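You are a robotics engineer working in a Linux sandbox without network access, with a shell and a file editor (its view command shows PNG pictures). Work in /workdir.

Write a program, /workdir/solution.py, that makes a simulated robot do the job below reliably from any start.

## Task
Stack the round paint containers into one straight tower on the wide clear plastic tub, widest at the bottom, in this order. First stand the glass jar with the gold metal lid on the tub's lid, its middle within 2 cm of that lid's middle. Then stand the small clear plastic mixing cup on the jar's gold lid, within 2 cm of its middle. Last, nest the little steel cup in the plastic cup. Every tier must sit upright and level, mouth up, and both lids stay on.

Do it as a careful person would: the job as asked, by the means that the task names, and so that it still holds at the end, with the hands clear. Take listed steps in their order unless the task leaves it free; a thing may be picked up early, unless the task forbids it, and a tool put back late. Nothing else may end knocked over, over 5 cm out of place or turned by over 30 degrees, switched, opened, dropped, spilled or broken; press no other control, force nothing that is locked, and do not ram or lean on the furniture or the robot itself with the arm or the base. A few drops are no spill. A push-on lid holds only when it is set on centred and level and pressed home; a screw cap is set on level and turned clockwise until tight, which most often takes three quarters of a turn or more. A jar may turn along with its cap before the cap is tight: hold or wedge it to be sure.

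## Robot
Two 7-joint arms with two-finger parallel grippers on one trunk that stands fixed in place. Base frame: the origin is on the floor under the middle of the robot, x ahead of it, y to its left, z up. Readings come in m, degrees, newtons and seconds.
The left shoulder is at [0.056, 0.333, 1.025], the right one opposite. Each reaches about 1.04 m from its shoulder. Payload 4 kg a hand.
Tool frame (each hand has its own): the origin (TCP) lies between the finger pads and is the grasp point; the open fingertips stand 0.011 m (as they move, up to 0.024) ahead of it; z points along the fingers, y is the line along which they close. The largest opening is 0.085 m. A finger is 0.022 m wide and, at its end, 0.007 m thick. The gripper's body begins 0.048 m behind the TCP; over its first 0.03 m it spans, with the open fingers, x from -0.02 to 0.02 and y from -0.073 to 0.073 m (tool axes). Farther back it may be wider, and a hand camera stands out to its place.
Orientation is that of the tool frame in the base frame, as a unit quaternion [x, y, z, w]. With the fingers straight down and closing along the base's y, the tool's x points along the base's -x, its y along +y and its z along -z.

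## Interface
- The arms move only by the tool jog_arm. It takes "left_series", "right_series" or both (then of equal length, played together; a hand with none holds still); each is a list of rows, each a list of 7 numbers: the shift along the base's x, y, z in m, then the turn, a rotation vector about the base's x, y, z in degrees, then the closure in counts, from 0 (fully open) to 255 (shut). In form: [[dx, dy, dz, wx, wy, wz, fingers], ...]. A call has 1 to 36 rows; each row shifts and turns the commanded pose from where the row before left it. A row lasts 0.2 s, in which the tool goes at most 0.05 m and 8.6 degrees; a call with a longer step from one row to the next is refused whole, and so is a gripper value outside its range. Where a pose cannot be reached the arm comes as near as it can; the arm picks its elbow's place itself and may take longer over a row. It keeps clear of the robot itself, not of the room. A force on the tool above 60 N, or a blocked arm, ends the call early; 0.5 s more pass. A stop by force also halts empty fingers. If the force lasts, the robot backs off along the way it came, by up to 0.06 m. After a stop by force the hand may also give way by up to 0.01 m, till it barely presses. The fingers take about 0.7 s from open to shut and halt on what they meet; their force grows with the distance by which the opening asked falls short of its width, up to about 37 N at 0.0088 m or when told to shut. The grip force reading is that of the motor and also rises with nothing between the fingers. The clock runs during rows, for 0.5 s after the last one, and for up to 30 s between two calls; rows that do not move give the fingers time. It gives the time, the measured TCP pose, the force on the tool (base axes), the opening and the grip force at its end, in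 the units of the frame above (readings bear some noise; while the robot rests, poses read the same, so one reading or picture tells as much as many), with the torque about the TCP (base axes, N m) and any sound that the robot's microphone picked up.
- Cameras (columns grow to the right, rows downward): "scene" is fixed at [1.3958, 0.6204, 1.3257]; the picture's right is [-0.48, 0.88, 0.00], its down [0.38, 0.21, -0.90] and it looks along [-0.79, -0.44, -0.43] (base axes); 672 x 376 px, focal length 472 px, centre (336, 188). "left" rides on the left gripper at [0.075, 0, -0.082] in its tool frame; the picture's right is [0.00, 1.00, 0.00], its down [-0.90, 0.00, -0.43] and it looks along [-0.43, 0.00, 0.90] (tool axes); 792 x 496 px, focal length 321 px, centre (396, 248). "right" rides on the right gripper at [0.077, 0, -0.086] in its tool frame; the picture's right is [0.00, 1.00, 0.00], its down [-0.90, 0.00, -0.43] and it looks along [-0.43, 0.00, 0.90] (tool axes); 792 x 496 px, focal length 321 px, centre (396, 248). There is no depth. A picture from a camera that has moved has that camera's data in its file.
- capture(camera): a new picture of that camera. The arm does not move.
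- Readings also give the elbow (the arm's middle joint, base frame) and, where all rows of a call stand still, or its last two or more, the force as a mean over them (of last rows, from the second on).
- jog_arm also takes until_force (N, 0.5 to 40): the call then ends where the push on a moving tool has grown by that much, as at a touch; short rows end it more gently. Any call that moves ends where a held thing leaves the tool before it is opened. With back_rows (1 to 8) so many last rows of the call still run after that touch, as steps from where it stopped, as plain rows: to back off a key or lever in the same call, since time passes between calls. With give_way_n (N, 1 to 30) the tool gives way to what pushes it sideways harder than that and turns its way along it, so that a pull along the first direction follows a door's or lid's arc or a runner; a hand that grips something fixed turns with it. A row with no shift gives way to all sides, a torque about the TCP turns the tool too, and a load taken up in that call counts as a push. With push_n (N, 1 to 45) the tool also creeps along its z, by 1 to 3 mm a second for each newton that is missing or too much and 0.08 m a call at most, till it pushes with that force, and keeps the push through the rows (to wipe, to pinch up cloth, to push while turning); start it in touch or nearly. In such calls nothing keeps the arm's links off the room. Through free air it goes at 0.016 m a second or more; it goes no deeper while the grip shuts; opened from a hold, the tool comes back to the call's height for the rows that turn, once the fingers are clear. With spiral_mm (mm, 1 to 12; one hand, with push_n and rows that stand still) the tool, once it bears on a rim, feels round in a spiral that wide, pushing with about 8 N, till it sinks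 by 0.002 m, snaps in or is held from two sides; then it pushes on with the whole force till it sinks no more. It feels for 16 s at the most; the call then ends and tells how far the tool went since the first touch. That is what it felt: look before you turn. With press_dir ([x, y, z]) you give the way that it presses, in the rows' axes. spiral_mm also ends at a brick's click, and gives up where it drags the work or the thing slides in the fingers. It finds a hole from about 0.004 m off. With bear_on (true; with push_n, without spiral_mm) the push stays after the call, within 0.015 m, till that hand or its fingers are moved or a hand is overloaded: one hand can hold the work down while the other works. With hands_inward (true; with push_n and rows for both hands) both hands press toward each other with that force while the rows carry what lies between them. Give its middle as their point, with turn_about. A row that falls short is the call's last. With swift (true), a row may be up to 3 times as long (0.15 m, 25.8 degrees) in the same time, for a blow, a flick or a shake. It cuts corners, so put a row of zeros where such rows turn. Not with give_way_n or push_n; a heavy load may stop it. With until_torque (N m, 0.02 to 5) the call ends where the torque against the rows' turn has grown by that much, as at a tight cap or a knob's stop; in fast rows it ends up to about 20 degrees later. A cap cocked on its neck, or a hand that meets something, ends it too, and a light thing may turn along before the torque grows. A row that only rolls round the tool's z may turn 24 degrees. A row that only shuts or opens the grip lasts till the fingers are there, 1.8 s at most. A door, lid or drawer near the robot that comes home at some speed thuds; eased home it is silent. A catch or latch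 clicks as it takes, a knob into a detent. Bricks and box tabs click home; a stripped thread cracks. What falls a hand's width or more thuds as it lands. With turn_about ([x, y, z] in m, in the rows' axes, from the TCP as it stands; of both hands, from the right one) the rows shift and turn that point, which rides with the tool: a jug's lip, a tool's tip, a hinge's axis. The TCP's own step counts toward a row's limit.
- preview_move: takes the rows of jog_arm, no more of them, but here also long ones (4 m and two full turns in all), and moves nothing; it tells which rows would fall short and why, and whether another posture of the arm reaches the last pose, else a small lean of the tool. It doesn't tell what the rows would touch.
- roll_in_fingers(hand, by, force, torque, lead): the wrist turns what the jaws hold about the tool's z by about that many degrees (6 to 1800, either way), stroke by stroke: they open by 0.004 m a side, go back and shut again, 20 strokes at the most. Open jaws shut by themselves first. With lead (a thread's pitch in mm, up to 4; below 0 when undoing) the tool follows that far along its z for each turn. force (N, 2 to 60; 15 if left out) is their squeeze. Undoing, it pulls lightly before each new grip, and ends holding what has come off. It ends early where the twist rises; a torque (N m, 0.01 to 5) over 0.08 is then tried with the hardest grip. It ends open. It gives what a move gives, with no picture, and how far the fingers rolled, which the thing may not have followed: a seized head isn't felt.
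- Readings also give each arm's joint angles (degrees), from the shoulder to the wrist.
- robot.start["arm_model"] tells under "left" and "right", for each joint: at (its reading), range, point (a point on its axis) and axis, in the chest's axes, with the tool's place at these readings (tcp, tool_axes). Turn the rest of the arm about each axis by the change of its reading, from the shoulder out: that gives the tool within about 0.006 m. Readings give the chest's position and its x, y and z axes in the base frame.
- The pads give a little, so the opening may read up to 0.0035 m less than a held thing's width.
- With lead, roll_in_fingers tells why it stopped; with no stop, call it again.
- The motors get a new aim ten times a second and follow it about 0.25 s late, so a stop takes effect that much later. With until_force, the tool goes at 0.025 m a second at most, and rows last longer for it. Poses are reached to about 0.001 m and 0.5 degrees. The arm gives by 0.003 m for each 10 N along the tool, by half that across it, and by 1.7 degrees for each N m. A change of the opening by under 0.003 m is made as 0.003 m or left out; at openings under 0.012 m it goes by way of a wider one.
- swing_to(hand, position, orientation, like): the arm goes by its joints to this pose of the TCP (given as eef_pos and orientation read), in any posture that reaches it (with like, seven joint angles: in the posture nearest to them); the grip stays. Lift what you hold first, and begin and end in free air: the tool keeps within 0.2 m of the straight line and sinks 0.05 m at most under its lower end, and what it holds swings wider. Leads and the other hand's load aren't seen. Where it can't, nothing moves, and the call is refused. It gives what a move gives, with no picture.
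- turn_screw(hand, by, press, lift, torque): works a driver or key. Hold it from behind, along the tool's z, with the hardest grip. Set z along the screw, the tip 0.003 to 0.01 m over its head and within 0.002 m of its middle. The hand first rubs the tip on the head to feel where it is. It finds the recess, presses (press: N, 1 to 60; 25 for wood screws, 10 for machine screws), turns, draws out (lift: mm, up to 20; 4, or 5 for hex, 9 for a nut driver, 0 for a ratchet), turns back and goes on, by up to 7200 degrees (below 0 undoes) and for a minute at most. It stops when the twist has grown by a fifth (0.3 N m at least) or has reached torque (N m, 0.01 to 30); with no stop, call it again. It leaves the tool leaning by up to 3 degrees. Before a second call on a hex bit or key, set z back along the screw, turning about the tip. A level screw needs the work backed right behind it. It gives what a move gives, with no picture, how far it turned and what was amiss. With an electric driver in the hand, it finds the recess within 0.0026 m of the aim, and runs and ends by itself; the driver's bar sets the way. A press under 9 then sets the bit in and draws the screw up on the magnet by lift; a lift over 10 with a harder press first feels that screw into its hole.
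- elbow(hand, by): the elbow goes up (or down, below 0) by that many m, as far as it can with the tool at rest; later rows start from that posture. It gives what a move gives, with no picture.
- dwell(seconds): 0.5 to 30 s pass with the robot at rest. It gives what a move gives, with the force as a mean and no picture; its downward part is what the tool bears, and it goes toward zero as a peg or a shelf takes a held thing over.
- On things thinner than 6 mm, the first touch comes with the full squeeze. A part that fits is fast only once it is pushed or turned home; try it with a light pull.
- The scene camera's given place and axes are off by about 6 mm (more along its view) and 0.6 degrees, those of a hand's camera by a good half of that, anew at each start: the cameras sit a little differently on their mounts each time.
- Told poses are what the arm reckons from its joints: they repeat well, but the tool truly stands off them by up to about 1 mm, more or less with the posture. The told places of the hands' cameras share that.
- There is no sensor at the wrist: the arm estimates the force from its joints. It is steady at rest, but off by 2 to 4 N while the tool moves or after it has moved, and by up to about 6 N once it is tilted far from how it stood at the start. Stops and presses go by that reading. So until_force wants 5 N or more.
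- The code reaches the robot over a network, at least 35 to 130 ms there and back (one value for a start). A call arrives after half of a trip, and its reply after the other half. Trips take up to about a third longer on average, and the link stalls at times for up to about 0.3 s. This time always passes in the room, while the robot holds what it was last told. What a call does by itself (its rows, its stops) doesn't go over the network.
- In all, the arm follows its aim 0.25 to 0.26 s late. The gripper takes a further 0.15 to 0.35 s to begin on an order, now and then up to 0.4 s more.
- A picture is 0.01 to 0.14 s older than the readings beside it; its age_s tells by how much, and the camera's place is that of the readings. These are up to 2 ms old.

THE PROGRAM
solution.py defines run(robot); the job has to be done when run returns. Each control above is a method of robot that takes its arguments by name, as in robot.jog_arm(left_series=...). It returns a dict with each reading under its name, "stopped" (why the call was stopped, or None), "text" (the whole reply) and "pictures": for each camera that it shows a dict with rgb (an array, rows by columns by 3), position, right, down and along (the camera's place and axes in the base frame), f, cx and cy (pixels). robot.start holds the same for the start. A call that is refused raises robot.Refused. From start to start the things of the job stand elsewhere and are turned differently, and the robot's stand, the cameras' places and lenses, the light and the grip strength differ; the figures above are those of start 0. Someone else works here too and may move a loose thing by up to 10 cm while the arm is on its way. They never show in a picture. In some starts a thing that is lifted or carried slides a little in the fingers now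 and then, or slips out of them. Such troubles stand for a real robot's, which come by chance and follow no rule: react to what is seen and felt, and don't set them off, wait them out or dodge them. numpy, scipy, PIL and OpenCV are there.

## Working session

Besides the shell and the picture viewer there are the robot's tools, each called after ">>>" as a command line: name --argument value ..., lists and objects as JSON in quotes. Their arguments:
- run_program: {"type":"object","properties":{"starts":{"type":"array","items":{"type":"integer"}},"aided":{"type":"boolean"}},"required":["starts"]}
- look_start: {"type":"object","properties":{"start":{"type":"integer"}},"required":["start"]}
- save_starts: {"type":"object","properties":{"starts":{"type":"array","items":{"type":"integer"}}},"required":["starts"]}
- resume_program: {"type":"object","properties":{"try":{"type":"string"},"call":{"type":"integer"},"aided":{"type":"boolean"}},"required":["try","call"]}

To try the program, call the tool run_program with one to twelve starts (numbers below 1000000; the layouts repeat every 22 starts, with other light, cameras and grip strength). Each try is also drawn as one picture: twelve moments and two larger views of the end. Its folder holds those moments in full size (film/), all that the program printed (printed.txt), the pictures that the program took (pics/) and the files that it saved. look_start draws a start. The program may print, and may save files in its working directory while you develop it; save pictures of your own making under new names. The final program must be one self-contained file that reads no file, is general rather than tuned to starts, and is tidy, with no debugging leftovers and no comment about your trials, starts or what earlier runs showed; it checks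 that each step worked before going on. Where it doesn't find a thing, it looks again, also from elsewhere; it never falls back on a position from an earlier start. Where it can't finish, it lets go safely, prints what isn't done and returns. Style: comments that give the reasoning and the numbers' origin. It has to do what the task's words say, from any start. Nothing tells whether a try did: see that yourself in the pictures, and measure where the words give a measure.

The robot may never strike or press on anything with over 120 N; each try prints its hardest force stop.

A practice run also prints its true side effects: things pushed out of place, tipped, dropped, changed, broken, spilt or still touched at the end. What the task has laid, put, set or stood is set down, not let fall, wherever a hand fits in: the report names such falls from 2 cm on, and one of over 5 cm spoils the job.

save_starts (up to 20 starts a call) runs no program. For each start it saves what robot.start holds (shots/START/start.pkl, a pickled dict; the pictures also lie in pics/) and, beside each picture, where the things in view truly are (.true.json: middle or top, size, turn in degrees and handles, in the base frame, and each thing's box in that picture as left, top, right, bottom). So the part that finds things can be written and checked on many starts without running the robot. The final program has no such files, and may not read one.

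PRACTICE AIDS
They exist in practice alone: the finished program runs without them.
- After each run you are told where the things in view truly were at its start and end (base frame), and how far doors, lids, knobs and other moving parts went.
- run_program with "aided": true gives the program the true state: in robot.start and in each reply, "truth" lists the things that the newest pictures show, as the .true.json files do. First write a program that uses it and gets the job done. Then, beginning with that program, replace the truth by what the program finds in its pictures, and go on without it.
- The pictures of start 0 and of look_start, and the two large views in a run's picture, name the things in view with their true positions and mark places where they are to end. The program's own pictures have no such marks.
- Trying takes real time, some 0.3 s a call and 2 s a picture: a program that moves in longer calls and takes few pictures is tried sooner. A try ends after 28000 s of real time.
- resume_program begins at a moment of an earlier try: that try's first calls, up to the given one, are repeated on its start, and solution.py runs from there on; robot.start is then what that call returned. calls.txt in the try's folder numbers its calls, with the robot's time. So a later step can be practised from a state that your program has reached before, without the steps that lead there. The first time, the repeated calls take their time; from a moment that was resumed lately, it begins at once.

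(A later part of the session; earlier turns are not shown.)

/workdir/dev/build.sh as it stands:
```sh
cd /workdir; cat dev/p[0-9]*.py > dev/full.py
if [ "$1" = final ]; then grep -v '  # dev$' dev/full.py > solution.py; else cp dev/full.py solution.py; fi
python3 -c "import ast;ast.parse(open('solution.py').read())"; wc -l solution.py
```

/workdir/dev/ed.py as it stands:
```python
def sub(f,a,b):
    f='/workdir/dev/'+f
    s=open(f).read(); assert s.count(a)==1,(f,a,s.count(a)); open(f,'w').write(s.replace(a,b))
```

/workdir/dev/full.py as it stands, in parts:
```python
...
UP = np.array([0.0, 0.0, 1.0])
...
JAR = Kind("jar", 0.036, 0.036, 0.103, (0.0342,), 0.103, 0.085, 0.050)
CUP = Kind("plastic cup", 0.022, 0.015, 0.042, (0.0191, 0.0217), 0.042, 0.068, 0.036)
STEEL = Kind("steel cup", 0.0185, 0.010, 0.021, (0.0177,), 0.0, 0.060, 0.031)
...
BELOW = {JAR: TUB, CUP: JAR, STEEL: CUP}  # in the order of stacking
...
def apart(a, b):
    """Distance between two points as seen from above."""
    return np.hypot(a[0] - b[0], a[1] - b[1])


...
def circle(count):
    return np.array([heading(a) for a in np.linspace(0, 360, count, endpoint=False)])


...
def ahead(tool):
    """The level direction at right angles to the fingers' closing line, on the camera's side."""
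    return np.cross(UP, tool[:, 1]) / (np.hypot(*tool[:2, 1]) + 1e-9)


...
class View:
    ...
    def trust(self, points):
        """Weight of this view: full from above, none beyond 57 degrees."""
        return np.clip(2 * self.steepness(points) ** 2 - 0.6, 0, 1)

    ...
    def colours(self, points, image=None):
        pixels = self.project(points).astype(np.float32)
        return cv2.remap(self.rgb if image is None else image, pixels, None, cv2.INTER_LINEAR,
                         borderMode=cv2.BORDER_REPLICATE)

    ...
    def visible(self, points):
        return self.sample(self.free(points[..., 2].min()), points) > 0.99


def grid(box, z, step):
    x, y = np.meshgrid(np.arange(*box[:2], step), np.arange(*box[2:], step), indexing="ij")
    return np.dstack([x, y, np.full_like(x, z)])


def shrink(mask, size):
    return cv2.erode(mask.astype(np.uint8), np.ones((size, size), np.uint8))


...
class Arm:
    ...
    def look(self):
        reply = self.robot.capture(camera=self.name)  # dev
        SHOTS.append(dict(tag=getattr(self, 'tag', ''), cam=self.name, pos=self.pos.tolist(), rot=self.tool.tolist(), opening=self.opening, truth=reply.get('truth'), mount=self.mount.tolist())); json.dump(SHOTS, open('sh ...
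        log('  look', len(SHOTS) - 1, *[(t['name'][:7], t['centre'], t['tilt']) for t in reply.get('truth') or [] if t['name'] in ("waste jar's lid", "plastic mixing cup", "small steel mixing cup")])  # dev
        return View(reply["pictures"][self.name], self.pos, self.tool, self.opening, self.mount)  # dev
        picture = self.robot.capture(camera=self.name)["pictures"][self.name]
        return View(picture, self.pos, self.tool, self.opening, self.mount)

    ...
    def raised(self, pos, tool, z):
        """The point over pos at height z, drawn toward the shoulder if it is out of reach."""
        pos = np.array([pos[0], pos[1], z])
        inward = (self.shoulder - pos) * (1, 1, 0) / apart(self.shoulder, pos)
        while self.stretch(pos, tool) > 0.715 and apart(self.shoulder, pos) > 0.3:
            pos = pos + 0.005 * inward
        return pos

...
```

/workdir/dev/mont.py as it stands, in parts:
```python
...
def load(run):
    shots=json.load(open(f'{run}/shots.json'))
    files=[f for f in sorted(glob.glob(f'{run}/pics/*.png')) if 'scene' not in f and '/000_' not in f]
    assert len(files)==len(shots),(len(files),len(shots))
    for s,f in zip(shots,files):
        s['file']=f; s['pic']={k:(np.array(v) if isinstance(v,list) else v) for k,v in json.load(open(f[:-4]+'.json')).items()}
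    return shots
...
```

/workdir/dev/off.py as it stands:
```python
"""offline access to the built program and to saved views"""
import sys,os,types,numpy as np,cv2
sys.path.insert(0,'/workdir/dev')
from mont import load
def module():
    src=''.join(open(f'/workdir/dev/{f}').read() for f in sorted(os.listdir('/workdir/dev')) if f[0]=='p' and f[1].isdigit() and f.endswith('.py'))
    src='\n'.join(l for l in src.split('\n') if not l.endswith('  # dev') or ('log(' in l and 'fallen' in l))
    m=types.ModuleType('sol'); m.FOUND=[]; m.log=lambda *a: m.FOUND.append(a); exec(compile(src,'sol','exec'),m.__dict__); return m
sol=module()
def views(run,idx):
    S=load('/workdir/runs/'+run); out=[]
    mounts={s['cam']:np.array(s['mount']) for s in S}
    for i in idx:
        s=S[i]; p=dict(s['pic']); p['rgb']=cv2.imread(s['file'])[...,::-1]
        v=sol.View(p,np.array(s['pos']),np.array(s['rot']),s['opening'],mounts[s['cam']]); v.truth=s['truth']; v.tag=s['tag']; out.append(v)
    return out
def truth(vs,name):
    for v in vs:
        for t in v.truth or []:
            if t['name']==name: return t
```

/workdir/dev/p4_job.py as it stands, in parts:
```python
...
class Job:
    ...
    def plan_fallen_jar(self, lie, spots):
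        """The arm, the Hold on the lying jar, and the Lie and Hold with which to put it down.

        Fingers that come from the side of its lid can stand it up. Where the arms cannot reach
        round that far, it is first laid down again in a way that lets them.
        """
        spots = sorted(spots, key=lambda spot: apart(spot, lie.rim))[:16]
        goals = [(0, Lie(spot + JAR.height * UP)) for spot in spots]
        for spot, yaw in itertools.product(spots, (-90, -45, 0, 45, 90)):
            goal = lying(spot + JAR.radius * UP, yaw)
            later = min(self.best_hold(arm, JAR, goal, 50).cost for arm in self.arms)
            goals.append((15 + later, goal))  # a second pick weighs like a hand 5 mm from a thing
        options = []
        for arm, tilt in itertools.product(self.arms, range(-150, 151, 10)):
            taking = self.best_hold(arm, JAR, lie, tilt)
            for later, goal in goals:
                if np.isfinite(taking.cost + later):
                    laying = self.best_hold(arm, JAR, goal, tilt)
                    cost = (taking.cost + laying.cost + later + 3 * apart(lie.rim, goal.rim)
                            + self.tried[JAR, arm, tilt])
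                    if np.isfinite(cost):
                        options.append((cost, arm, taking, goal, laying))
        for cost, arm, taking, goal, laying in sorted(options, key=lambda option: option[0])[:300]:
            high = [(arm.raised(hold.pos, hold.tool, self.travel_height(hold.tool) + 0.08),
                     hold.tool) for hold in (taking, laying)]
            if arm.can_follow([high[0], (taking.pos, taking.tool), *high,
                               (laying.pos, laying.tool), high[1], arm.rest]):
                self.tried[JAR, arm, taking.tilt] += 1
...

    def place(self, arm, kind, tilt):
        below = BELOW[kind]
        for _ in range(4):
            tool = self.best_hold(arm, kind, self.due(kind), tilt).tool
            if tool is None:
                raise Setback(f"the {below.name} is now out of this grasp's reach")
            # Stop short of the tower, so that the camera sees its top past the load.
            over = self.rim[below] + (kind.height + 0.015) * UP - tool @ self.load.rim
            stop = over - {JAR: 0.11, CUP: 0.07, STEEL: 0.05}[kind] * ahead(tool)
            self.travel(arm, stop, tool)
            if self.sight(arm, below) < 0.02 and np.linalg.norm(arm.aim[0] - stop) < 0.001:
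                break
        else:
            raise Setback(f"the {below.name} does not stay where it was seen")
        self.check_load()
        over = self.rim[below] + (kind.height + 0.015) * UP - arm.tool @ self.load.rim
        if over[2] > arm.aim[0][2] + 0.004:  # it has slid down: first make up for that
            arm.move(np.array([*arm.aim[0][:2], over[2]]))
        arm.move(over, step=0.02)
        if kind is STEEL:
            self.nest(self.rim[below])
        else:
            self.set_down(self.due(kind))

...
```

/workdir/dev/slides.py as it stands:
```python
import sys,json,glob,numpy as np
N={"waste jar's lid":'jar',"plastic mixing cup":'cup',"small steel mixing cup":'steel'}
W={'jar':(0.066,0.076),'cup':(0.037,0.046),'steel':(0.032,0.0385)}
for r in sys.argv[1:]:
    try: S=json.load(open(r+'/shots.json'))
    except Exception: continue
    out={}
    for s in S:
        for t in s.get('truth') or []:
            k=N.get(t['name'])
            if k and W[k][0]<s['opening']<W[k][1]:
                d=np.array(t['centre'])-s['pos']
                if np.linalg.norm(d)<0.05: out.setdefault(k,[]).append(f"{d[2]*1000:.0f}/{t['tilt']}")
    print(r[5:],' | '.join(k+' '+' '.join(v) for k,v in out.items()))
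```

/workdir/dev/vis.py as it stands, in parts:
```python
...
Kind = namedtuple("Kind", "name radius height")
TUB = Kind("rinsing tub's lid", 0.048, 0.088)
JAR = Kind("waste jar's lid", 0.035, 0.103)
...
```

```bash
cd /workdir && ls -d runs/0{17,18,19,22,25}_* | tr '\n' ' '; cat dev/mont.py | head -30
```

```text
runs/017_start25 runs/017_start26 runs/017_start33 runs/017_start34 runs/017_start35 runs/017_start36 runs/017_start37 runs/017_start38 runs/017_start39 runs/017_start40 runs/017_start42 runs/017_start43 runs/018_start44 runs/018_start46 runs/018_start47 runs/018_start49 runs/018_start53 runs/018_start57 runs/019_start66 runs/019_start67 runs/019_start68 runs/019_start69 runs/019_start70 runs/019_start71 runs/019_start72 runs/019_start73 runs/019_start74 runs/019_start75 runs/019_start76 runs/022_start47 runs/022_start49 runs/022_start52 runs/022_start53 runs/022_start54 runs/022_start55 runs/022_start56 runs/022_start57 runs/022_start60 runs/022_start63 runs/025_start26 runs/025_start77 runs/025_start78 runs/025_start79 runs/025_start80 runs/025_start81 runs/025_start82 runs/025_start83 runs/025_start84 runs/025_start85 runs/025_start86 runs/025_start87 import sys,json,glob,cv2,numpy as np
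def load(run):
    shots=json.load(open(f'{run}/shots.json'))
    files=[f for f in sorted(glob.glob(f'{run}/pics/*.png')) if 'scene' not in f and '/000_' not in f]
    assert len(files)==len(shots),(len(files),len(shots))
    for s,f in zip(shots,files):
        s['file']=f; s['pic']={k:(np.array(v) if isinstance(v,list) else v) for k,v in json.load(open(f[:-4]+'.json')).items()}
    return shots
if __name__=='__main__':
    S=[s for s in load(sys.argv[1]) if any(s['tag'].startswith(t) for t in sys.argv[2].split(','))and (len(sys.argv)<4 or any(k in s['tag'] for k in sys.argv[3].split(',')))]
    ims=[]
    for s in S:
        im=cv2.imread(s['file'])[60:,146:646].copy(); im=(255*(im/255.)**0.75).astype('uint8'); cv2.putText(im,s['tag'],(5,15),0,0.5,(255,255,255)); ims.append(im)
    while len(ims)%4: ims.append(ims[0]*0)
    cv2.imwrite('/tmp/m.png',np.vstack([np.hstack(ims[i:i+4]) for i in range(0,len(ims),4)]))
```

```bash
cd /workdir/dev && cat > t_edge.py <<'E'
from off import *
from scipy import ndimage
import glob,json
runs=[f'019_start{i}' for i in range(66,77)]+[f'025_start{i}' for i in range(77,88)]
tiles=[]
for run in runs:
    vs=views(run,range(8)); S=json.load(open(f'/workdir/runs/{run}/shots.json'))
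    step=0.004; A=(0.24,1.0,-0.6,0.6); P=sol.grid(A,sol.BENCH,step)
    total=np.zeros(P.shape[:2]+(3,)); weight=np.zeros(P.shape[:2])
    for v in vs:
        col=v.colours(P); w=sol.shrink(v.visible(P),3)*(v.trust(P)+0.01)
        weight+=w; total+=w[...,None]*col
    img=(total/(weight[...,None]+1e-6)); img=img/np.percentile(img,90)*200
    img=np.ascontiguousarray(img[::-1,::-1,::-1].clip(0,255).astype(np.uint8))
    px=lambda p:(int((A[3]-p[1])/step),int((A[1]-p[0])/step))
    for name,lo,hi,c in (("waste jar's lid",.066,.076,(0,0,255)),("plastic mixing cup",.037,.046,(0,255,0)),("small steel mixing cup",.032,.0385,(255,128,0))):
        pts=[s['pos'] for s in S if lo<s['opening']<hi and any(t['name']==name and np.linalg.norm(np.array(t['centre'])-s['pos'])<.05 for t in s.get('truth') or [])]
        tub=truth(vs,"rinsing tub's lid")['centre']; pts.append(tub)
        for a,b in zip(pts,pts[1:]): cv2.line(img,px(a),px(b),c,1)
        if name[0]=='w' and len(pts)>1: cv2.circle(img,px(pts[-2]),9,c,1)
    cv2.circle(img,px(tub),12,(255,255,255),1)
    cv2.putText(img,str(int(run.split('start')[1])%22),(4,14),0,0.5,(255,255,255))
    tiles.append(img)
while len(tiles)%5: tiles.append(tiles[0]*0)
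cv2.imwrite('/tmp/m.png',np.vstack([np.hstack(tiles[i:i+5]) for i in range(0,len(tiles),5)]))
E
python3 t_edge.py
```

```text
(no output)
```

View /tmp/m.png

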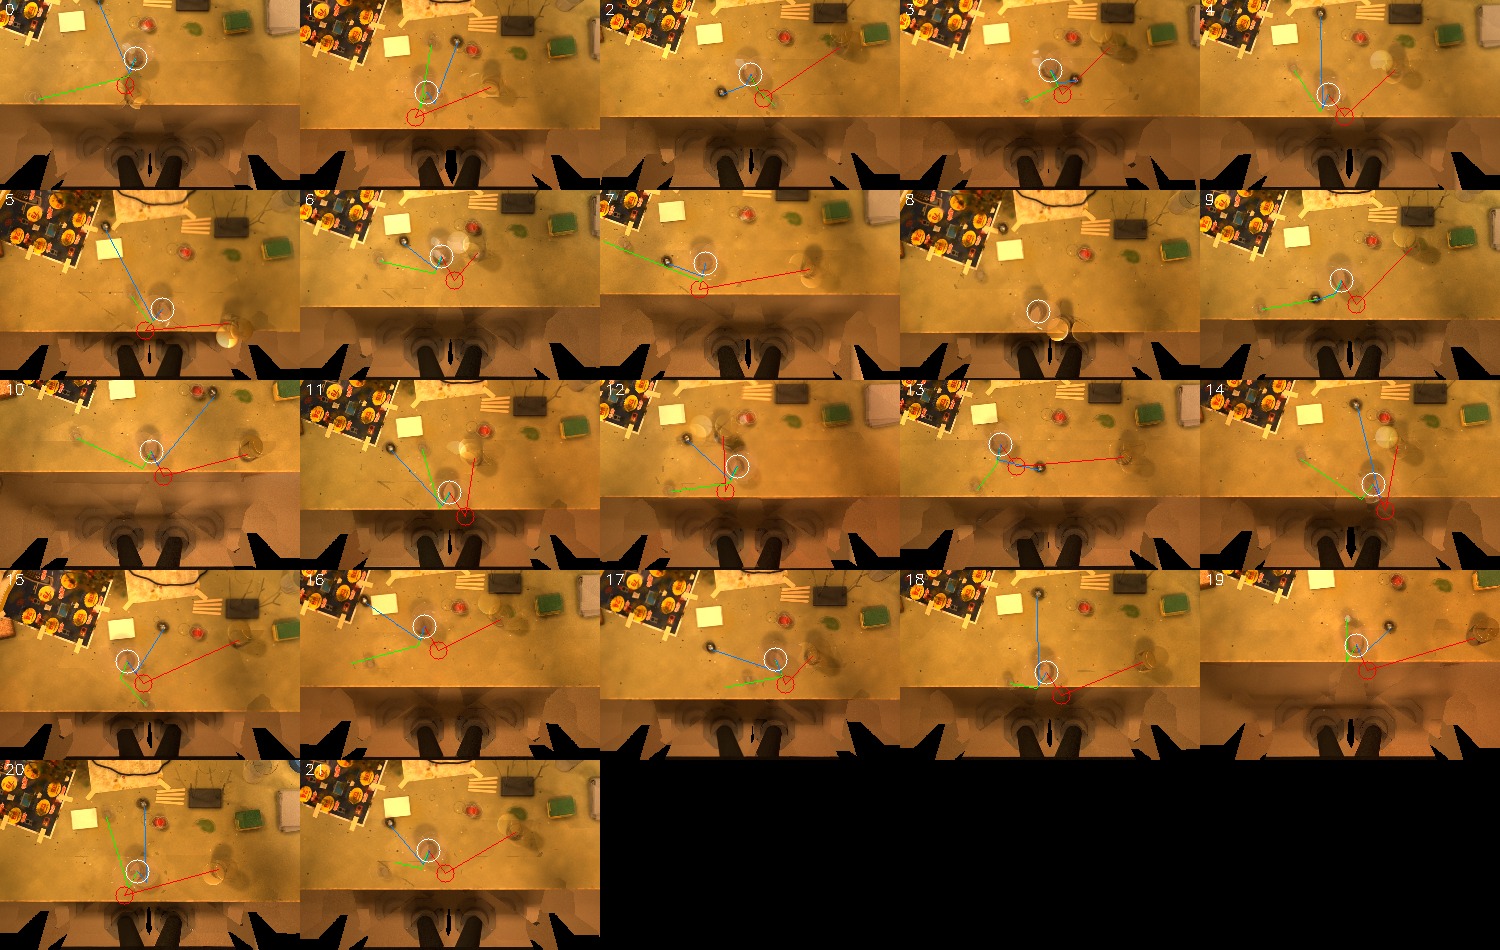

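```bash
cd /workdir && python3 dev/slides.py runs/017* runs/018* runs/019* runs/022* runs/024* runs/025* runs/026* runs/028* | cut -c1-150
```

```text
017_start25 jar 23/0 24/0 24/0 | cup -22/0 -21/0 -21/0 | steel -23/1 -23/1 -22/1 -21/5
017_start26 jar 25/0
017_start33 jar 23/0 23/0 24/0 | cup -20/0 -20/0 -19/0 | steel -24/0 -23/0 -23/0 -23/0
017_start34 jar 26/0 26/0 27/0 | cup -20/0 -20/0 -20/0 | steel -23/0 -23/0 -22/0 -23/0
017_start35 jar 20/0 21/0 21/0 | cup -21/0 -21/0 -21/0 | steel -24/0 -23/0 -23/0 -23/0
017_start36 jar 25/0 24/0 24/0 | cup -20/0 -20/0 -20/0 | steel -22/0 -22/0 -22/0 -22/0
017_start37 jar 24/0 24/0 25/0 | cup -21/0 -20/0 -20/0 | steel -24/1 -24/1 -23/1 -24/1
017_start38 jar 21/0 21/0 21/0 21/0
017_start39 jar 24/0 24/0 24/0 | cup -21/0 -21/0 -20/0 | steel -23/1 -23/1 -23/1 -23/1
017_start40 jar 23/0 22/0 23/0 | cup -21/0 -21/0 -21/0 | steel -22/1 -22/1 -22/1 -22/1
017_start42 jar 24/0 24/0 23/0 | cup -20/0 -20/0 -20/0 | steel -23/0 -23/0 -23/0 -23/0
017_start43 jar 24/0 24/0 24/0 | cup -21/0 -22/0 -21/0 | steel -24/0 -24/0 -24/0 -23/0
018_start44 steel -21/0 | cup -20/0 | jar 24/0
018_start46 steel -24/0 | cup -21/0 | jar 24/0
018_start47 steel -23/1 | cup -22/0 | jar 23/0
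018_start49 steel -24/0 | cup -19/0 | jar 23/0
018_start53 steel -24/1 | cup -19/0 | jar 25/0
018_start57 steel -23/1 | cup -21/1 | jar 20/0
019_start66 jar 23/0 24/0 24/0 | cup -20/0 -20/1 -20/1 | steel -22/0 -22/0 -21/0 -21/0
019_start67 jar 24/0 24/0 23/0 | cup -20/0 -21/0 -20/0 | steel -23/0 -23/0 -24/0 -23/0
019_start68 jar 23/0 21/2 21/2 | cup -21/1 -19/9 -19/9 | steel -23/0 -23/0 -23/0 -23/2
019_start69 jar 24/0 22/1 22/1 | cup -19/6 -18/9 -18/9 | steel -23/0 -24/0 -24/0 -23/0
019_start70 jar 24/0 24/0 24/0 | cup -21/0 -20/0 -20/0 | steel -22/1 -22/1 -22/1 -22/1
019_start71 jar 23/0 23/0 23/0 | cup -20/1 -21/1 -20/1 | steel -24/1 -24/0 -24/0 -24/0
019_start72 jar 25/0 24/0 24/0 | cup -21/0 -22/0 -22/0 | steel -23/0 -23/0 -23/1 -24/0
019_start73 jar 21/0 20/0 20/0 | cup -21/0 -21/0 -21/0 | steel -23/1 -22/1 -22/1 -22/1
019_start74 
019_start75 jar 25/0 23/0 23/0 | cup -20/0 -19/0 -19/0 | steel -24/1 -21/8 -21/8 -22/8
019_start76 jar 24/0 24/0 24/0 | cup -20/1 -20/1 -20/1 | steel -20/1 -21/1 -21/1 -21/1
022_start47 jar 24/0 18/3 14/0 23/0 23/0 23/0 | cup -20/0 -18/5 -18/5 | steel -24/1 -23/1 -23/1 -23/1
022_start49 jar 24/0 18/1 22/0 23/0 23/0 | cup -20/0 -21/0 -21/0 | steel -23/0 -23/0 -23/0 -23/0
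022_start52 jar 24/0 23/0 22/0 22/0 22/0 | cup -21/0 -20/0 -20/0 | steel -24/0 -23/1 -23/1 -24/0
022_start53 jar 25/0 24/1 23/0 23/0 23/0 | cup -21/0 -21/2 -21/2 | steel -23/0 -23/0 -23/0 -24/0
022_start54 jar 25/0 24/0 23/0 31/1 19/0 12/5 13/5 | cup -21/0 -21/0 -21/0 | steel -21/1 -23/7 -23/7 -23/7
022_start55 jar 25/0
022_start56 jar 24/0 20/0 23/0 23/0 23/0 | cup -20/0 -21/0 -21/0 | steel -23/0 -23/1 -23/1 -22/1
022_start57 jar 21/0 35/1 22/0 21/0 21/0 | cup -20/0 -21/0 -21/0 | steel -24/0 -23/0 -23/0 -23/0
022_start60 jar 21/0
022_start63 jar 25/0 26/0 23/0 23/0 23/0 | cup -17/0 -18/1 -17/1 | steel -23/0 -23/1 -23/1 -23/0
024_start54 jar 24/0
025_start26 jar 23/0 23/0 23/0 | cup -21/0 -21/0 -21/0 | steel -22/0 -23/0 -23/0 -23/0
025_start77 jar 24/0 23/0 24/0 | cup -21/1 -21/1 -21/1 | steel -23/0 -23/1 -23/1 -23/1
025_start78 jar 26/0 26/0 26/0 | cup -21/0 -21/0 -21/0 | steel -23/0 -23/0 -23/0 -23/0
025_start79 jar 20/1 20/1 20/1 | cup -20/0 -20/0 -20/0 | steel -24/0 -24/0 -24/0 -24/0
025_start80 jar 25/0 25/0 25/0 | cup -21/0 -20/0 -20/0 | steel -25/0 -22/0 -22/0 -23/0
025_start81 jar 24/0 24/0 24/0 | cup -22/0 -21/0 -21/0 | steel -24/0 -24/0 -24/0 -24/0
025_start82 jar 22/0 21/0 21/0 | cup -20/0 -20/0 -20/0 | steel -23/1 -23/1 -23/1 -22/1
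025_start83 jar 25/0 24/0 24/0 | cup -20/1 -21/1 -21/1 | steel -23/0 -22/0 -22/0 -23/0
025_start84 jar 23/0 23/1 24/1 | cup -20/0 -20/1 -20/0 | steel -23/0 -22/2 -22/2 -22/7
025_start85 jar 24/0 22/1 22/1 | cup -18/0 -18/5 -18/5 | steel -23/0 -23/3 -23/3 -23/3
025_start86 jar 23/0 20/1 21/1 | cup -21/0 -21/0 -21/0 | steel -23/0 -22/5 -21/5 -21/4
025_start87 jar 24/0 24/0 25/0 | cup -21/1 -20/1 -20/1 | steel -23/1 -23/1 -23/1 -23/1
026_start44 jar 24/0 24/0 23/0 23/0 | cup -20/1 -20/1 -20/1 | steel -21/0 -21/0 -20/0 -21/0
026_start47 jar 24/0
026_start49 jar 24/0 26/0 25/0 25/0 | cup -21/0 -20/0 -20/0 | steel -23/0 -23/0 -23/0 -23/0
026_start52 jar 24/0 23/0 23/0 24/0 | cup -19/0 -19/1 -19/1 | steel -23/0 -23/0 -23/0 -23/0
028_start121 jar 23/0 17/3 17/3 | cup -21/0 -21/1 -21/1 | steel -23/0 -23/1 -23/1 -23/1
```

```bash
cd /workdir/dev && python3 - <<'E'
from ed import sub
sub('p4_job.py', """    def place(self, arm, kind, tilt):
        below = BELOW[kind]
""", """    def viewpoint(self, tool):
        \"\"\"Where to stop short of the tower, so that the camera sees its top past the load.\"\"\"
        arm, kind = self.load.arm, self.load.kind
        over = self.rim[BELOW[kind]] + (kind.height + 0.015) * UP - tool @ self.load.rim
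        # The jar hides 0.09 m of the view all round. So far back it could hang beyond the
        # bench's edge, so it waits beside the tub, on the side that is farther from that edge.
        back, aside = {JAR: (0.045, 0.125), CUP: (0.07, 0.0), STEEL: (0.05, 0.0)}[kind]
        stops = [over - back * ahead(tool) + side * aside * tool[:, 1] for side in (1, -1)]
        stop = min(stops, key=lambda p: (any(apart(p, c) < 0.1 for c in self.clutter), -p[0]))
        return arm.raised(stop, tool, stop[2]) if aside else stop

    def place(self, arm, kind, tilt):
        below = BELOW[kind]
""")
sub('p4_job.py', """            # Stop short of the tower, so that the camera sees its top past the load.
            over = self.rim[below] + (kind.height + 0.015) * UP - tool @ self.load.rim
            stop = over - {JAR: 0.11, CUP: 0.07, STEEL: 0.05}[kind] * ahead(tool)
""", """            stop = self.viewpoint(tool)
""")
sub('p4_job.py', """        spots = sorted(spots, key=lambda spot: apart(spot, lie.rim))[:16]
""", """        front = min((spot[0] for spot in spots), default=0)

        def detour(spot):  # glass is best handled near by, but a hand's length from the edge
            return 3 * apart(spot, lie.rim) + 10 * max(front + 0.12 - spot[0], 0)

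        spots = sorted(spots, key=detour)[:16]
""")
sub('p4_job.py', """                    cost = (taking.cost + laying.cost + later + 3 * apart(lie.rim, goal.rim)
""", """                    cost = (taking.cost + laying.cost + later + detour(goal.rim)
""")
E
cd /workdir && sh dev/build.sh
```

```text
1122 solution.py
```

>>> run_program --starts '[132,133,134,135,136,137,138,139,140,141,142]' --aided true

```text
start 132: the program ran to its end; ended at 179 s after 97 calls; force stops 0; side effects: none; picture: runs/029_start132/film.png
truly, at the start (base frame, m): waste paint jar middle [0.616, 0.068, 0.85], turned -111.0 degrees; rinsing tub's lid middle [0.764, 0.06, 0.887], turned -65.0 degrees; plastic mixing cup middle [0.606, 0.447, 0.821], turned 132.0 degrees; waste jar's lid middle [0.616, 0.068, 0.897], turned -111.0 degrees; small steel mixing cup middle [1.001, 0.207, 0.81], turned 122.0 degrees
truly, at the end (base frame, m): waste paint jar middle [0.763, 0.061, 0.938], turned -103.0 degrees; rinsing tub's lid middle [0.764, 0.06, 0.887], turned -65.0 degrees; plastic mixing cup middle [0.763, 0.063, 1.012], turned 103.0 degrees; waste jar's lid middle [0.763, 0.061, 0.985], turned -103.0 degrees; small steel mixing cup middle [0.763, 0.063, 1.02], turned 103.0 degrees
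truly, parts that move: airbrush trigger slides from 0 (shut) to 2 (open) mm: -0 at the start, -0 to -0 on the way, -0 at the end
[('plastic', 0), ('small s', 1)]

start 133: the program ran to its end; ended at 264 s after 136 calls; force stops 0; side effects: none; picture: runs/029_start133/film.png
truly, at the start (base frame, m): waste paint jar middle [0.652, -0.165, 0.85], turned -90.0 degrees; rinsing tub's lid middle [0.632, 0.093, 0.887], turned 1.0 degrees; plastic mixing cup middle [0.822, 0.07, 0.821], turned 9.0 degrees; waste jar's lid middle [0.652, -0.165, 0.897], turned -90.0 degrees; small steel mixing cup middle [0.828, -0.028, 0.81], turned 178.0 degrees; rinsing tub middle [0.632, 0.093, 0.843], turned 1.0 degrees
truly, at the end (base frame, m): waste paint jar middle [0.632, 0.095, 0.938], turned -73.0 degrees; rinsing tub's lid middle [0.632, 0.093, 0.887], turned 1.0 degrees; plastic mixing cup middle [0.63, 0.093, 1.012], turned -51.0 degrees; waste jar's lid middle [0.632, 0.095, 0.985], turned -73.0 degrees; small steel mixing cup middle [0.63, 0.093, 1.02], turned 165.0 degrees
the plastic cup is not in the fingers as it should be; trying again
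[('plastic', 0), ('small s', 1)]

start 134: the program ran to its end; ended at 184 s after 100 calls; force stops 0; side effects: none; picture: runs/029_start134/film.png
truly, at the start (base frame, m): waste paint jar middle [0.81, -0.359, 0.85], turned 100.0 degrees; rinsing tub's lid middle [0.701, -0.002, 0.887], turned -18.0 degrees; plastic mixing cup middle [0.578, -0.097, 0.821], turned 61.0 degrees; waste jar's lid middle [0.81, -0.359, 0.897], turned 100.0 degrees; small steel mixing cup middle [0.627, 0.111, 0.81], turned -9.0 degrees; rinsing tub middle [0.701, -0.002, 0.843], turned -18.0 degrees
truly, at the end (base frame, m): waste paint jar middle [0.702, -0.003, 0.938], turned 129.0 degrees; rinsing tub's lid middle [0.701, -0.002, 0.887], turned -18.0 degrees; plastic mixing cup middle [0.701, -0.005, 1.012], turned 63.0 degrees; waste jar's lid middle [0.702, -0.003, 0.985], turned 129.0 degrees; small steel mixing cup middle [0.701, -0.005, 1.02], turned -45.0 degrees
truly, parts that move: pressure regulator knob turns from 0 (shut) to 300 (open) degrees: 120 at the start, 120 to 120 on the way, 120 at the end
[('plastic', 0), ('small s', 3)]

start 135: the program ran to its end; ended at 171 s after 96 calls; force stops 0; side effects: none; picture: runs/029_start135/film.png
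truly, at the start (base frame, m): waste paint jar middle [0.81, -0.239, 0.85], turned -25.0 degrees; rinsing tub's lid middle [0.719, -0.002, 0.887], turned 81.0 degrees; plastic mixing cup middle [0.596, 0.101, 0.821], turned -33.0 degrees; waste jar's lid middle [0.81, -0.239, 0.897], turned -25.0 degrees; small steel mixing cup middle [0.676, -0.102, 0.81], turned 87.0 degrees; rinsing tub middle [0.719, -0.002, 0.843], turned 81.0 degrees
truly, at the end (base frame, m): waste paint jar middle [0.72, -0.002, 0.938], turned -2.0 degrees; rinsing tub's lid middle [0.719, -0.002, 0.887], turned 81.0 degrees; plastic mixing cup middle [0.72, -0.002, 1.012], turned -45.0 degrees; waste jar's lid middle [0.72, -0.002, 0.985], turned -2.0 degrees; small steel mixing cup middle [0.721, -0.003, 1.019], turned 63.0 degrees
[('plastic', 0), ('small s', 5)]

start 136: the program ran to its end; ended at 193 s after 106 calls; force stops 0; side effects: none; picture: runs/029_start136/film.png
truly, at the start (base frame, m): waste paint jar middle [0.72, -0.179, 0.85], turned -31.0 degrees; rinsing tub's lid middle [0.624, 0.088, 0.887], turned -43.0 degrees; plastic mixing cup middle [0.724, 0.225, 0.821], turned -152.0 degrees; waste jar's lid middle [0.72, -0.179, 0.897], turned -31.0 degrees; small steel mixing cup middle [0.94, 0.118, 0.81], turned 138.0 degrees; rinsing tub middle [0.624, 0.088, 0.843], turned -43.0 degrees
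truly, at the end (base frame, m): waste paint jar middle [0.625, 0.087, 0.938], turned -8.0 degrees; rinsing tub's lid middle [0.624, 0.088, 0.887], turned -43.0 degrees; plastic mixing cup middle [0.626, 0.088, 1.012], turned -167.0 degrees; waste jar's lid middle [0.625, 0.087, 0.985], turned -8.0 degrees; small steel mixing cup middle [0.626, 0.089, 1.02], turned 121.0 degrees
[('plastic', 0), ('small s', 4)]

start 137: the program ran to its end; ended at 183 s after 100 calls; force stops 0; side effects: none; picture: runs/029_start137/film.png
truly, at the start (base frame, m): waste paint jar middle [0.465, -0.314, 0.85], turned 143.0 degrees; rinsing tub's lid middle [0.523, -0.048, 0.887], turned -97.0 degrees; plastic mixing cup middle [0.574, 0.071, 0.821], turned 156.0 degrees; waste jar's lid middle [0.465, -0.314, 0.897], turned 143.0 degrees; small steel mixing cup middle [0.847, 0.177, 0.81], turned -31.0 degrees; rinsing tub middle [0.523, -0.048, 0.843], turned -97.0 degrees; white test panel middle [0.76, 0.16, 0.802], turned -84.0 degrees
truly, at the end (base frame, m): waste paint jar middle [0.524, -0.047, 0.938], turned 161.0 degrees; rinsing tub's lid middle [0.523, -0.048, 0.887], turned -97.0 degrees; plastic mixing cup middle [0.525, -0.047, 1.012], turned 174.0 degrees; waste jar's lid middle [0.524, -0.047, 0.985], turned 161.0 degrees; small steel mixing cup middle [0.524, -0.047, 1.024], turned -64.0 degrees; sponge middle [0.75, -0.49, 0.816]
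truly, parts that move: airbrush trigger slides from 0 (shut) to 2 (open) mm: -0 at the start, -0 to -0 on the way, -0 at the end; pressure regulator knob turns from 0 (shut) to 300 (open) degrees: 120 at the start, 120 to 120 on the way, 120 at the end
[('plastic', 0), ('small s', 1)]

start 138: the program ran to its end; ended at 187 s after 101 calls; force stops 0; side effects: none; picture: runs/029_start138/film.png
truly, at the start (base frame, m): waste paint jar middle [0.746, -0.108, 0.85], turned -158.0 degrees; rinsing tub's lid middle [0.735, 0.033, 0.887], turned -59.0 degrees; plastic mixing cup middle [0.716, 0.279, 0.821], turned -76.0 degrees; waste jar's lid middle [0.746, -0.108, 0.897], turned -158.0 degrees; small steel mixing cup middle [0.79, 0.184, 0.81], turned -79.0 degrees
truly, at the end (base frame, m): waste paint jar middle [0.734, 0.031, 0.938], turned -157.0 degrees; rinsing tub's lid middle [0.735, 0.033, 0.887], turned -59.0 degrees; plastic mixing cup middle [0.733, 0.029, 1.012], turned -96.0 degrees; waste jar's lid middle [0.734, 0.031, 0.985], turned -157.0 degrees; small steel mixing cup middle [0.733, 0.029, 1.02], turned -96.0 degrees
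[('plastic', 0), ('small s', 2)]

start 139: the program ran to its end; ended at 422 s after 186 calls; force stops 0; side effects: none; picture: runs/029_start139/film.png
truly, at the start (base frame, m): waste paint jar middle [0.679, -0.239, 0.85], turned -37.0 degrees; rinsing tub's lid middle [0.708, 0.177, 0.887], turned 148.0 degrees; plastic mixing cup middle [0.776, 0.489, 0.821], turned 142.0 degrees; waste jar's lid middle [0.679, -0.239, 0.897], turned -37.0 degrees; small steel mixing cup middle [0.711, 0.328, 0.81], turned -131.0 degrees
truly, at the end (base frame, m): waste paint jar middle [0.709, 0.176, 0.938], turned -41.0 degrees; rinsing tub's lid middle [0.708, 0.177, 0.887], turned 147.0 degrees; plastic mixing cup middle [0.709, 0.176, 1.012], turned 118.0 degrees; waste jar's lid middle [0.709, 0.176, 0.985], turned -41.0 degrees; small steel mixing cup middle [0.71, 0.177, 1.02], turned -133.0 degrees
the left arm's move ended early (stopped in row 6 (left hand): the held thing left the tool; the commanded pose is now the measured one); trying again
the jar has fallen over
the jar has fallen over
[('plastic', 0), ('small s', 4)]

start 140: the program ran to its end; ended at 206 s after 114 calls; force stops 0; side effects: none; picture: runs/029_start140/film.png
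truly, at the start (base frame, m): waste paint jar middle [0.47, -0.061, 0.85], turned -7.0 degrees; rinsing tub's lid middle [0.515, 0.047, 0.887], turned -87.0 degrees; plastic mixing cup middle [0.662, 0.276, 0.821], turned -84.0 degrees; waste jar's lid middle [0.47, -0.061, 0.897], turned -7.0 degrees; small steel mixing cup middle [0.845, 0.19, 0.81], turned 15.0 degrees; rinsing tub middle [0.515, 0.047, 0.843], turned -87.0 degrees; china pot of red paint middle [0.74, -0.14, 0.815], turned -90.0 degrees
truly, at the end (base frame, m): waste paint jar middle [0.514, 0.047, 0.938], turned -11.0 degrees; rinsing tub's lid middle [0.515, 0.047, 0.887], turned -87.0 degrees; plastic mixing cup middle [0.515, 0.047, 1.012], turned -128.0 degrees; waste jar's lid middle [0.514, 0.047, 0.985], turned -11.0 degrees; small steel mixing cup middle [0.515, 0.047, 1.024], turned -2.0 degrees; sponge middle [0.75, -0.49, 0.816]
truly, parts that move: airbrush trigger slides from 0 (shut) to 2 (open) mm: -0 at the start, -0 to -0 on the way, -0 at the end; pressure regulator knob turns from 0 (shut) to 300 (open) degrees: 120 at the start, 120 to 120 on the way, 120 at the end
[('plastic', 0), ('small s', 1)]

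start 141: the program ran to its end; ended at 180 s after 98 calls; force stops 0; side effects: none; picture: runs/029_start141/film.png
truly, at the start (base frame, m): waste paint jar middle [0.767, -0.247, 0.85], turned 118.0 degrees; rinsing tub's lid middle [0.639, 0.033, 0.887], turned 92.0 degrees; plastic mixing cup middle [0.526, 0.348, 0.821], turned 124.0 degrees; waste jar's lid middle [0.767, -0.247, 0.897], turned 118.0 degrees; small steel mixing cup middle [0.565, 0.135, 0.81], turned -93.0 degrees; rinsing tub middle [0.639, 0.033, 0.843], turned 92.0 degrees
truly, at the end (base frame, m): waste paint jar middle [0.64, 0.032, 0.938], turned 144.0 degrees; rinsing tub's lid middle [0.639, 0.033, 0.887], turned 92.0 degrees; plastic mixing cup middle [0.639, 0.032, 1.012], turned 95.0 degrees; waste jar's lid middle [0.64, 0.032, 0.985], turned 144.0 degrees; small steel mixing cup middle [0.639, 0.032, 1.02], turned -85.0 degrees
truly, parts that move: pressure regulator knob turns from 0 (shut) to 300 (open) degrees: 120 at the start, 120 to 120 on the way, 120 at the end
[('plastic', 0), ('small s', 3)]

start 142: the program ran to its end; ended at 200 s after 104 calls; force stops 0; side effects: none; picture: runs/029_start142/film.png
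truly, at the start (base frame, m): waste paint jar middle [0.703, -0.39, 0.85], turned -160.0 degrees; rinsing tub's lid middle [0.714, -0.006, 0.887], turned -20.0 degrees; plastic mixing cup middle [0.769, 0.289, 0.821], turned 176.0 degrees; waste jar's lid middle [0.703, -0.39, 0.897], turned -160.0 degrees; small steel mixing cup middle [0.942, -0.25, 0.81], turned -171.0 degrees
truly, at the end (base frame, m): waste paint jar middle [0.714, -0.007, 0.938], turned -129.0 degrees; rinsing tub's lid middle [0.714, -0.006, 0.887], turned -21.0 degrees; plastic mixing cup middle [0.714, -0.007, 1.012], turned 153.0 degrees; waste jar's lid middle [0.714, -0.007, 0.985], turned -129.0 degrees; small steel mixing cup middle [0.714, -0.006, 1.024], turned 169.0 degrees
[('plastic', 0), ('small s', 2)]
```

```bash
cd /workdir && grep -h "rim tub" runs/029*/log.txt | cut -c1-100; echo; grep -n -B12 -A14 SETBACK runs/029_start133/log.txt | cut -c1-190; echo; grep -E "PLAN|SEEN|fallen|SETBACK|no path|LOCATE jar|left the" runs/029_start139/log.txt | cut -c1-220
```

```text
    rim tub 0.6246 [0.7649, 0.0606, 0.888] [1.0, 1.6, 0.0]
    rim tub 0.5817 [0.6313, 0.0953, 0.888] [0.4, 1.7, 0.0]
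    rim tub 0.587 [0.7016, -0.0034, 0.888] [1.2, -0.6, 0.0]
    rim tub 0.5755 [0.7189, -0.0036, 0.888] [-0.1, -1.3, 0.0]
    rim tub 0.5505 [0.6248, 0.0872, 0.888] [0.8, -1.4, 0.0]
    rim tub 0.6008 [0.5223, -0.0467, 0.888] [-0.2, 0.9, 0.0]
    rim tub 0.5891 [0.7347, 0.0312, 0.888] [0.7, -2.1, 0.0]
    rim tub 0.5646 [0.7075, 0.177, 0.888] [0.7, -0.3, 0.0]
    rim tub 0.6134 [0.5153, 0.0461, 0.888] [1.7, -1.1, 0.0]
    rim tub 0.5841 [0.6396, 0.0325, 0.888] [1.2, -0.8, 0.0]
    rim tub 0.5815 [0.7143, -0.0068, 0.888] [1.6, -0.8, 0.0]

97-    rim plastic cup 0.6084 [0.7458, 0.0916, 0.842] [-0.0, -0.3, 0.0]
98-136.9 right [0.747, 0.0854, 0.8378] open 0.0412 gf 17.0 F [1.3, -0.7, -0.2] J [4, 84, -31, 29, -37, 65, 100] 
99-138.3 right [0.7461, 0.0853, 0.8674] open 0.0412 gf 17.2 F [2.3, 0.3, -2.8] J [4, 81, -31, 30, -36, 65, 98] 
100-  look 19 ('plastic', [0.746, 0.092, 0.851], 0) ('waste j', [0.632, 0.095, 0.985], 0) ('small s', [0.828, -0.028, 0.81], 0)
101-    rim plastic cup 0.4378 [0.7448, 0.0927, 0.8696] [-1.1, 0.9, -2.0]
102-142.0 right [0.7293, 0.0757, 1.0601] open 0.0412 gf 16.5 F [1.2, -0.2, -0.5] J [4, 65, -29, 30, -37, 74, 84] 
103-145.3 right [0.571, 0.0487, 1.0602] open 0.0412 gf 17.0 F [3.4, -1.0, -1.1] J [-13, 53, -86, 115, -52, -55, 85] 
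104-146.3 right [0.5709, 0.0492, 1.0453] open 0.0412 gf 17.7 F [2.1, -0.4, -0.8] J [-12, 54, -84, 116, -49, -56, 83] 
105-  look 20 ('plastic', [0.576, 0.053, 1.028], 0) ('waste j', [0.632, 0.095, 0.985], 0) ('small s', [0.828, -0.028, 0.81], 0)
106-    rim jar 0.459 [0.628, 0.0947, 0.991] [-3.3, -1.3, 0.0]
107-  look 21 ('plastic', [0.576, 0.053, 1.028], 0) ('waste j', [0.632, 0.095, 0.985], 0) ('small s', [0.828, -0.028, 0.81], 0)
108-    rim plastic cup 0.2482 [0.5753, 0.0538, 1.0475] [-0.9, -0.7, 0.0]
109:SETBACK the plastic cup is not in the fingers as it should be
110-148.9 right [0.5707, 0.0491, 1.0607] open 0.0412 gf 17.4 F [1.8, -0.1, -2.8] J [-13, 52, -86, 115, -52, -54, 85] 
111-152.5 right [0.7308, 0.0743, 1.0597] open 0.0412 gf 16.8 F [2.0, 0.6, -0.4] J [1, 68, -45, 29, -22, 71, 80] 
112-154.4 right [0.7479, 0.0849, 0.8835] open 0.0412 gf 17.0 F [0.7, -0.1, -0.3] J [2, 82, -45, 30, -21, 64, 93] 
113-155.4 right [0.7472, 0.0839, 0.8855] open 0.0412 gf 16.8 F [1.7, -0.5, -1.5] J [1, 82, -45, 31, -21, 64, 93] 
114-163.1 right [0.747, 0.0843, 0.8501] open 0.0412 gf 16.8 F [1.4, -1.0, 0.2] J [1, 85, -45, 30, -21, 63, 96] 
115-167.4 right [0.7471, 0.0841, 0.8375] open 0.0412 gf 17.1 F [1.9, -0.8, 0.7] J [2, 86, -45, 29, -21, 62, 97] stopped in row 19 (right hand): the force on the tool changed by as much as wa
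116-169.0 right [0.747, 0.0841, 0.8375] open 0.068 gf 0.1 F [1.8, -0.9, -0.1] J [2, 86, -45, 29, -21, 62, 97] 
117-170.7 right [0.7471, 0.0843, 0.889] open 0.068 gf 0.0 F [1.8, -0.6, -2.5] J [1, 81, -45, 31, -21, 64, 93] 
118-172.3 left [0.5189, 0.5204, 1.1595] open 0.0848 gf 0.1 F [0.3, 0.5, -1.0] J [-40, 15, -24, 70, 7, 79, -2] 
119-174.4 right [0.7336, 0.077, 1.0446] open 0.068 gf 0.0 F [2.0, -1.1, -2.0] J [1, 69, -44, 29, -22, 70, 81] 
120-179.2 right [0.5198, -0.5199, 1.1605] open 0.068 gf 0.0 F [2.4, 0.6, -0.2] J [-28, 14, -7, 70, 1, 80, 1] 
121-180.5 right [0.5208, -0.5198, 1.1601] open 0.0852 gf 0.0 F [1.1, -0.3, -0.1] J [-28, 14, -7, 70, 1, 79, 1] 
122-PLAN plastic cup 25.1818 right 60 91.6319
123-182.8 right [0.5208, -0.5198, 1.1602] open 0.068 gf 0.1 F [1.2, -0.4, -0.2] J [-28, 14, -7, 70, 1, 79, 1] 

LOCATE jar [0.6779, -0.2374, 0.903]
PLAN jar 0.4457 left 40 -42.5282
96.9 left [0.6772, -0.2399, 1.0093] open 0.0504 gf 0.0 F [0.6, 0.3, -0.6] J [32, 54, -31, 45, 36, 45, -16] stopped in row 6 (left hand): the held thing left the tool; the commanded pose is now the measured one
SETBACK the left arm's move ended early (stopped in row 6 (left hand): the held thing left the tool; the commanded pose is now the measured one)
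LOCATE jar None
    fallen jar 0.291 0.291 [0.7344, -0.1696, 0.836] 56.0 90 True
    fallen jar 0.1896 0.1896 [0.7296, -0.1764, 0.836] 236.0 90 False
PLANF 19.7172 right 110 0.2992 [0.1913, 0.2835, -0.9397] [0.7632, -0.1269, 0.836] 56.0 -> [0.656, -0.2805, 0.836] 90 1.368 [0.0, 0.342, -0.9397] 96
SEEN 0.1757 [0.7632, -0.1269, 0.836] 56.0 [0.0, 0.0, 0.0]
LOCATE jar None
    fallen jar 0.2778 0.2778 [0.654, -0.3316, 0.836] 90.0 90 True
    fallen jar 0.1929 0.1929 [0.654, -0.3288, 0.836] 270.0 90 False
    fallen jar 0.1324 0.1046 [0.6288, -0.3344, 0.836] 170.7 90 False
    fallen jar 0.1656 0.1574 [0.702, -0.6656, 0.836] -1.3 90 False
    fallen jar 0.1397 0.1397 [0.6744, -0.34, 0.836] 176.0 90 False
    fallen jar 0.1264 0.1264 [0.6672, -0.34, 0.836] -2.7 90 False
    fallen jar 0.1076 0.1076 [0.3612, 0.1384, 0.836] 16.3 90 False
    fallen jar 0.1238 0.1238 [0.7964, -0.6656, 0.836] 1.3 90 False
    fallen jar 0.1 0.1 [0.356, -0.1448, 0.836] 335.7 90 False
    fallen jar 0.1072 0.1072 [0.3544, 0.1364, 0.836] 193.6 90 False
PLANF 1.8542 right 40 1.3663 [-0.0, -0.766, -0.6428] [0.654, -0.2801, 0.836] 90.0 -> [0.756, -0.212, 0.903] None 0.0 [0.6334, 0.1095, -0.766] 485
PLAN jar 0.9331 right 35 9.8071
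PLAN plastic cup 0.0 left 30 12.1632
PLAN steel cup 0.125 left 30 -10.4554
```

```bash
cd /workdir/dev && sed -i "s/^runs=.*/runs=[os.path.basename(r) for r in sorted(glob.glob('\/workdir\/runs\/'+sys.argv[1]))]/" t_edge.py && python3 t_edge.py '029*'
```

```text
(no output)
```

View /tmp/m.png

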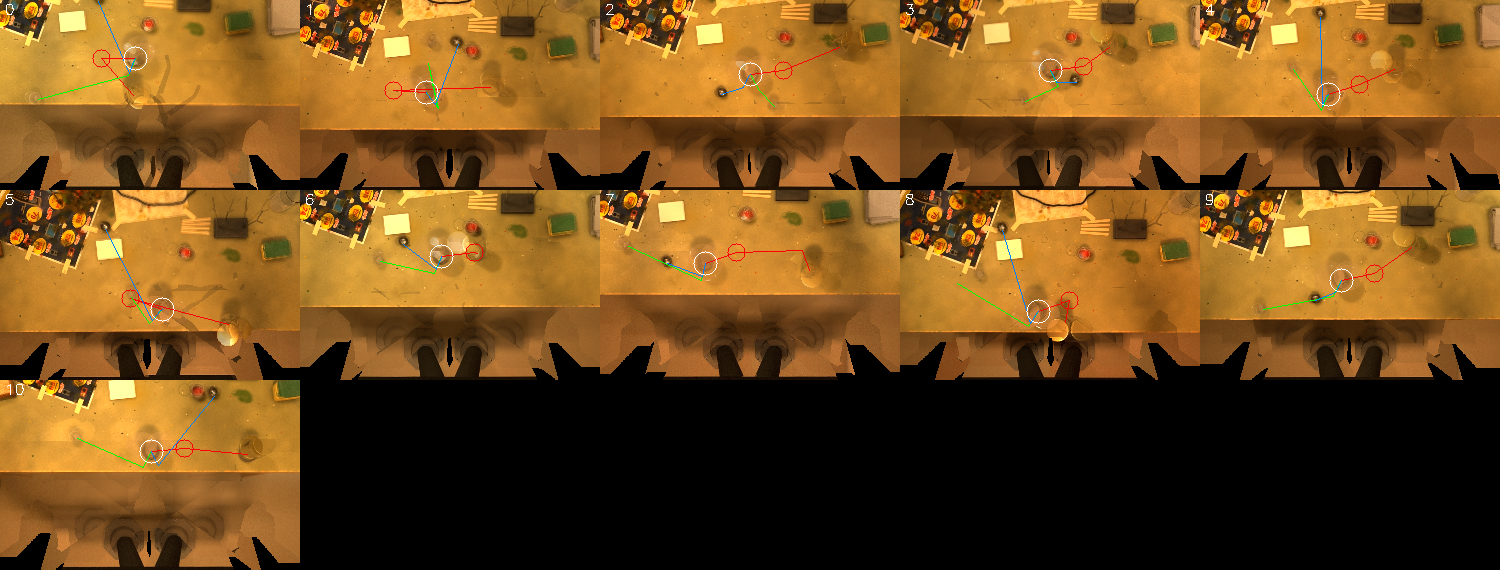

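```bash
cd /workdir/dev && grep -E "PLAN|rim plastic|SETB" ../runs/029_start133/log.txt | cut -c1-130; python3 - <<'E'
from off import *
S=load('/workdir/runs/029_start133')
ims=[cv2.imread(S[i]['file']) for i in (19,21,25,27)]
cv2.imwrite('/tmp/m.png',(255*(np.vstack([np.hstack(ims[:2]),np.hstack(ims[2:])])/255.)**0.7).astype('uint8'))
E
```

```text
PLAN jar 0.0 left 30 -39.8559
PLAN plastic cup 0.4704 left 30 -38.9549
    rim plastic cup 0 None 
    rim plastic cup 0.4982 [0.7467, 0.0926, 0.842] [-0.6, 1.2, 0.0]
PLAN plastic cup 24.5964 right 65 91.6392
    rim plastic cup 0.5921 [0.7457, 0.0922, 0.842] [-1.0, -0.3, 0.0]
    rim plastic cup 0.6152 [0.7458, 0.0919, 0.842] [0.1, -0.3, 0.0]
    rim plastic cup 0.6084 [0.7458, 0.0916, 0.842] [-0.0, -0.3, 0.0]
    rim plastic cup 0.4378 [0.7448, 0.0927, 0.8696] [-1.1, 0.9, -2.0]
    rim plastic cup 0.2482 [0.5753, 0.0538, 1.0475] [-0.9, -0.7, 0.0]
SETBACK the plastic cup is not in the fingers as it should be
PLAN plastic cup 25.1818 right 60 91.6319
    rim plastic cup 0.6058 [0.7454, 0.0913, 0.842] [-0.4, -0.6, 0.0]
    rim plastic cup 0.5957 [0.7454, 0.0913, 0.842] [-0.0, 0.0, 0.0]
    rim plastic cup 0.6285 [0.7453, 0.0912, 0.842] [-0.1, -0.2, 0.0]
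    rim plastic cup 0.444 [0.7441, 0.0915, 0.87] [-1.6, 1.0, -2.0]
    rim plastic cup 0.36 [0.5715, 0.0521, 1.0478] [-0.5, -0.2, 0.0]
    rim plastic cup 0.5368 [0.6276, 0.0937, 1.033] [-1.0, -1.9, 0.0]
PLAN steel cup 1.7629 right 35 51.652
    rim plastic cup 0.5644 [0.6283, 0.0942, 1.033] [0.7, 0.5, 0.0]
    rim plastic cup 0.5203 [0.629, 0.0942, 1.033] [0.7, 0.0, 0.0]
```

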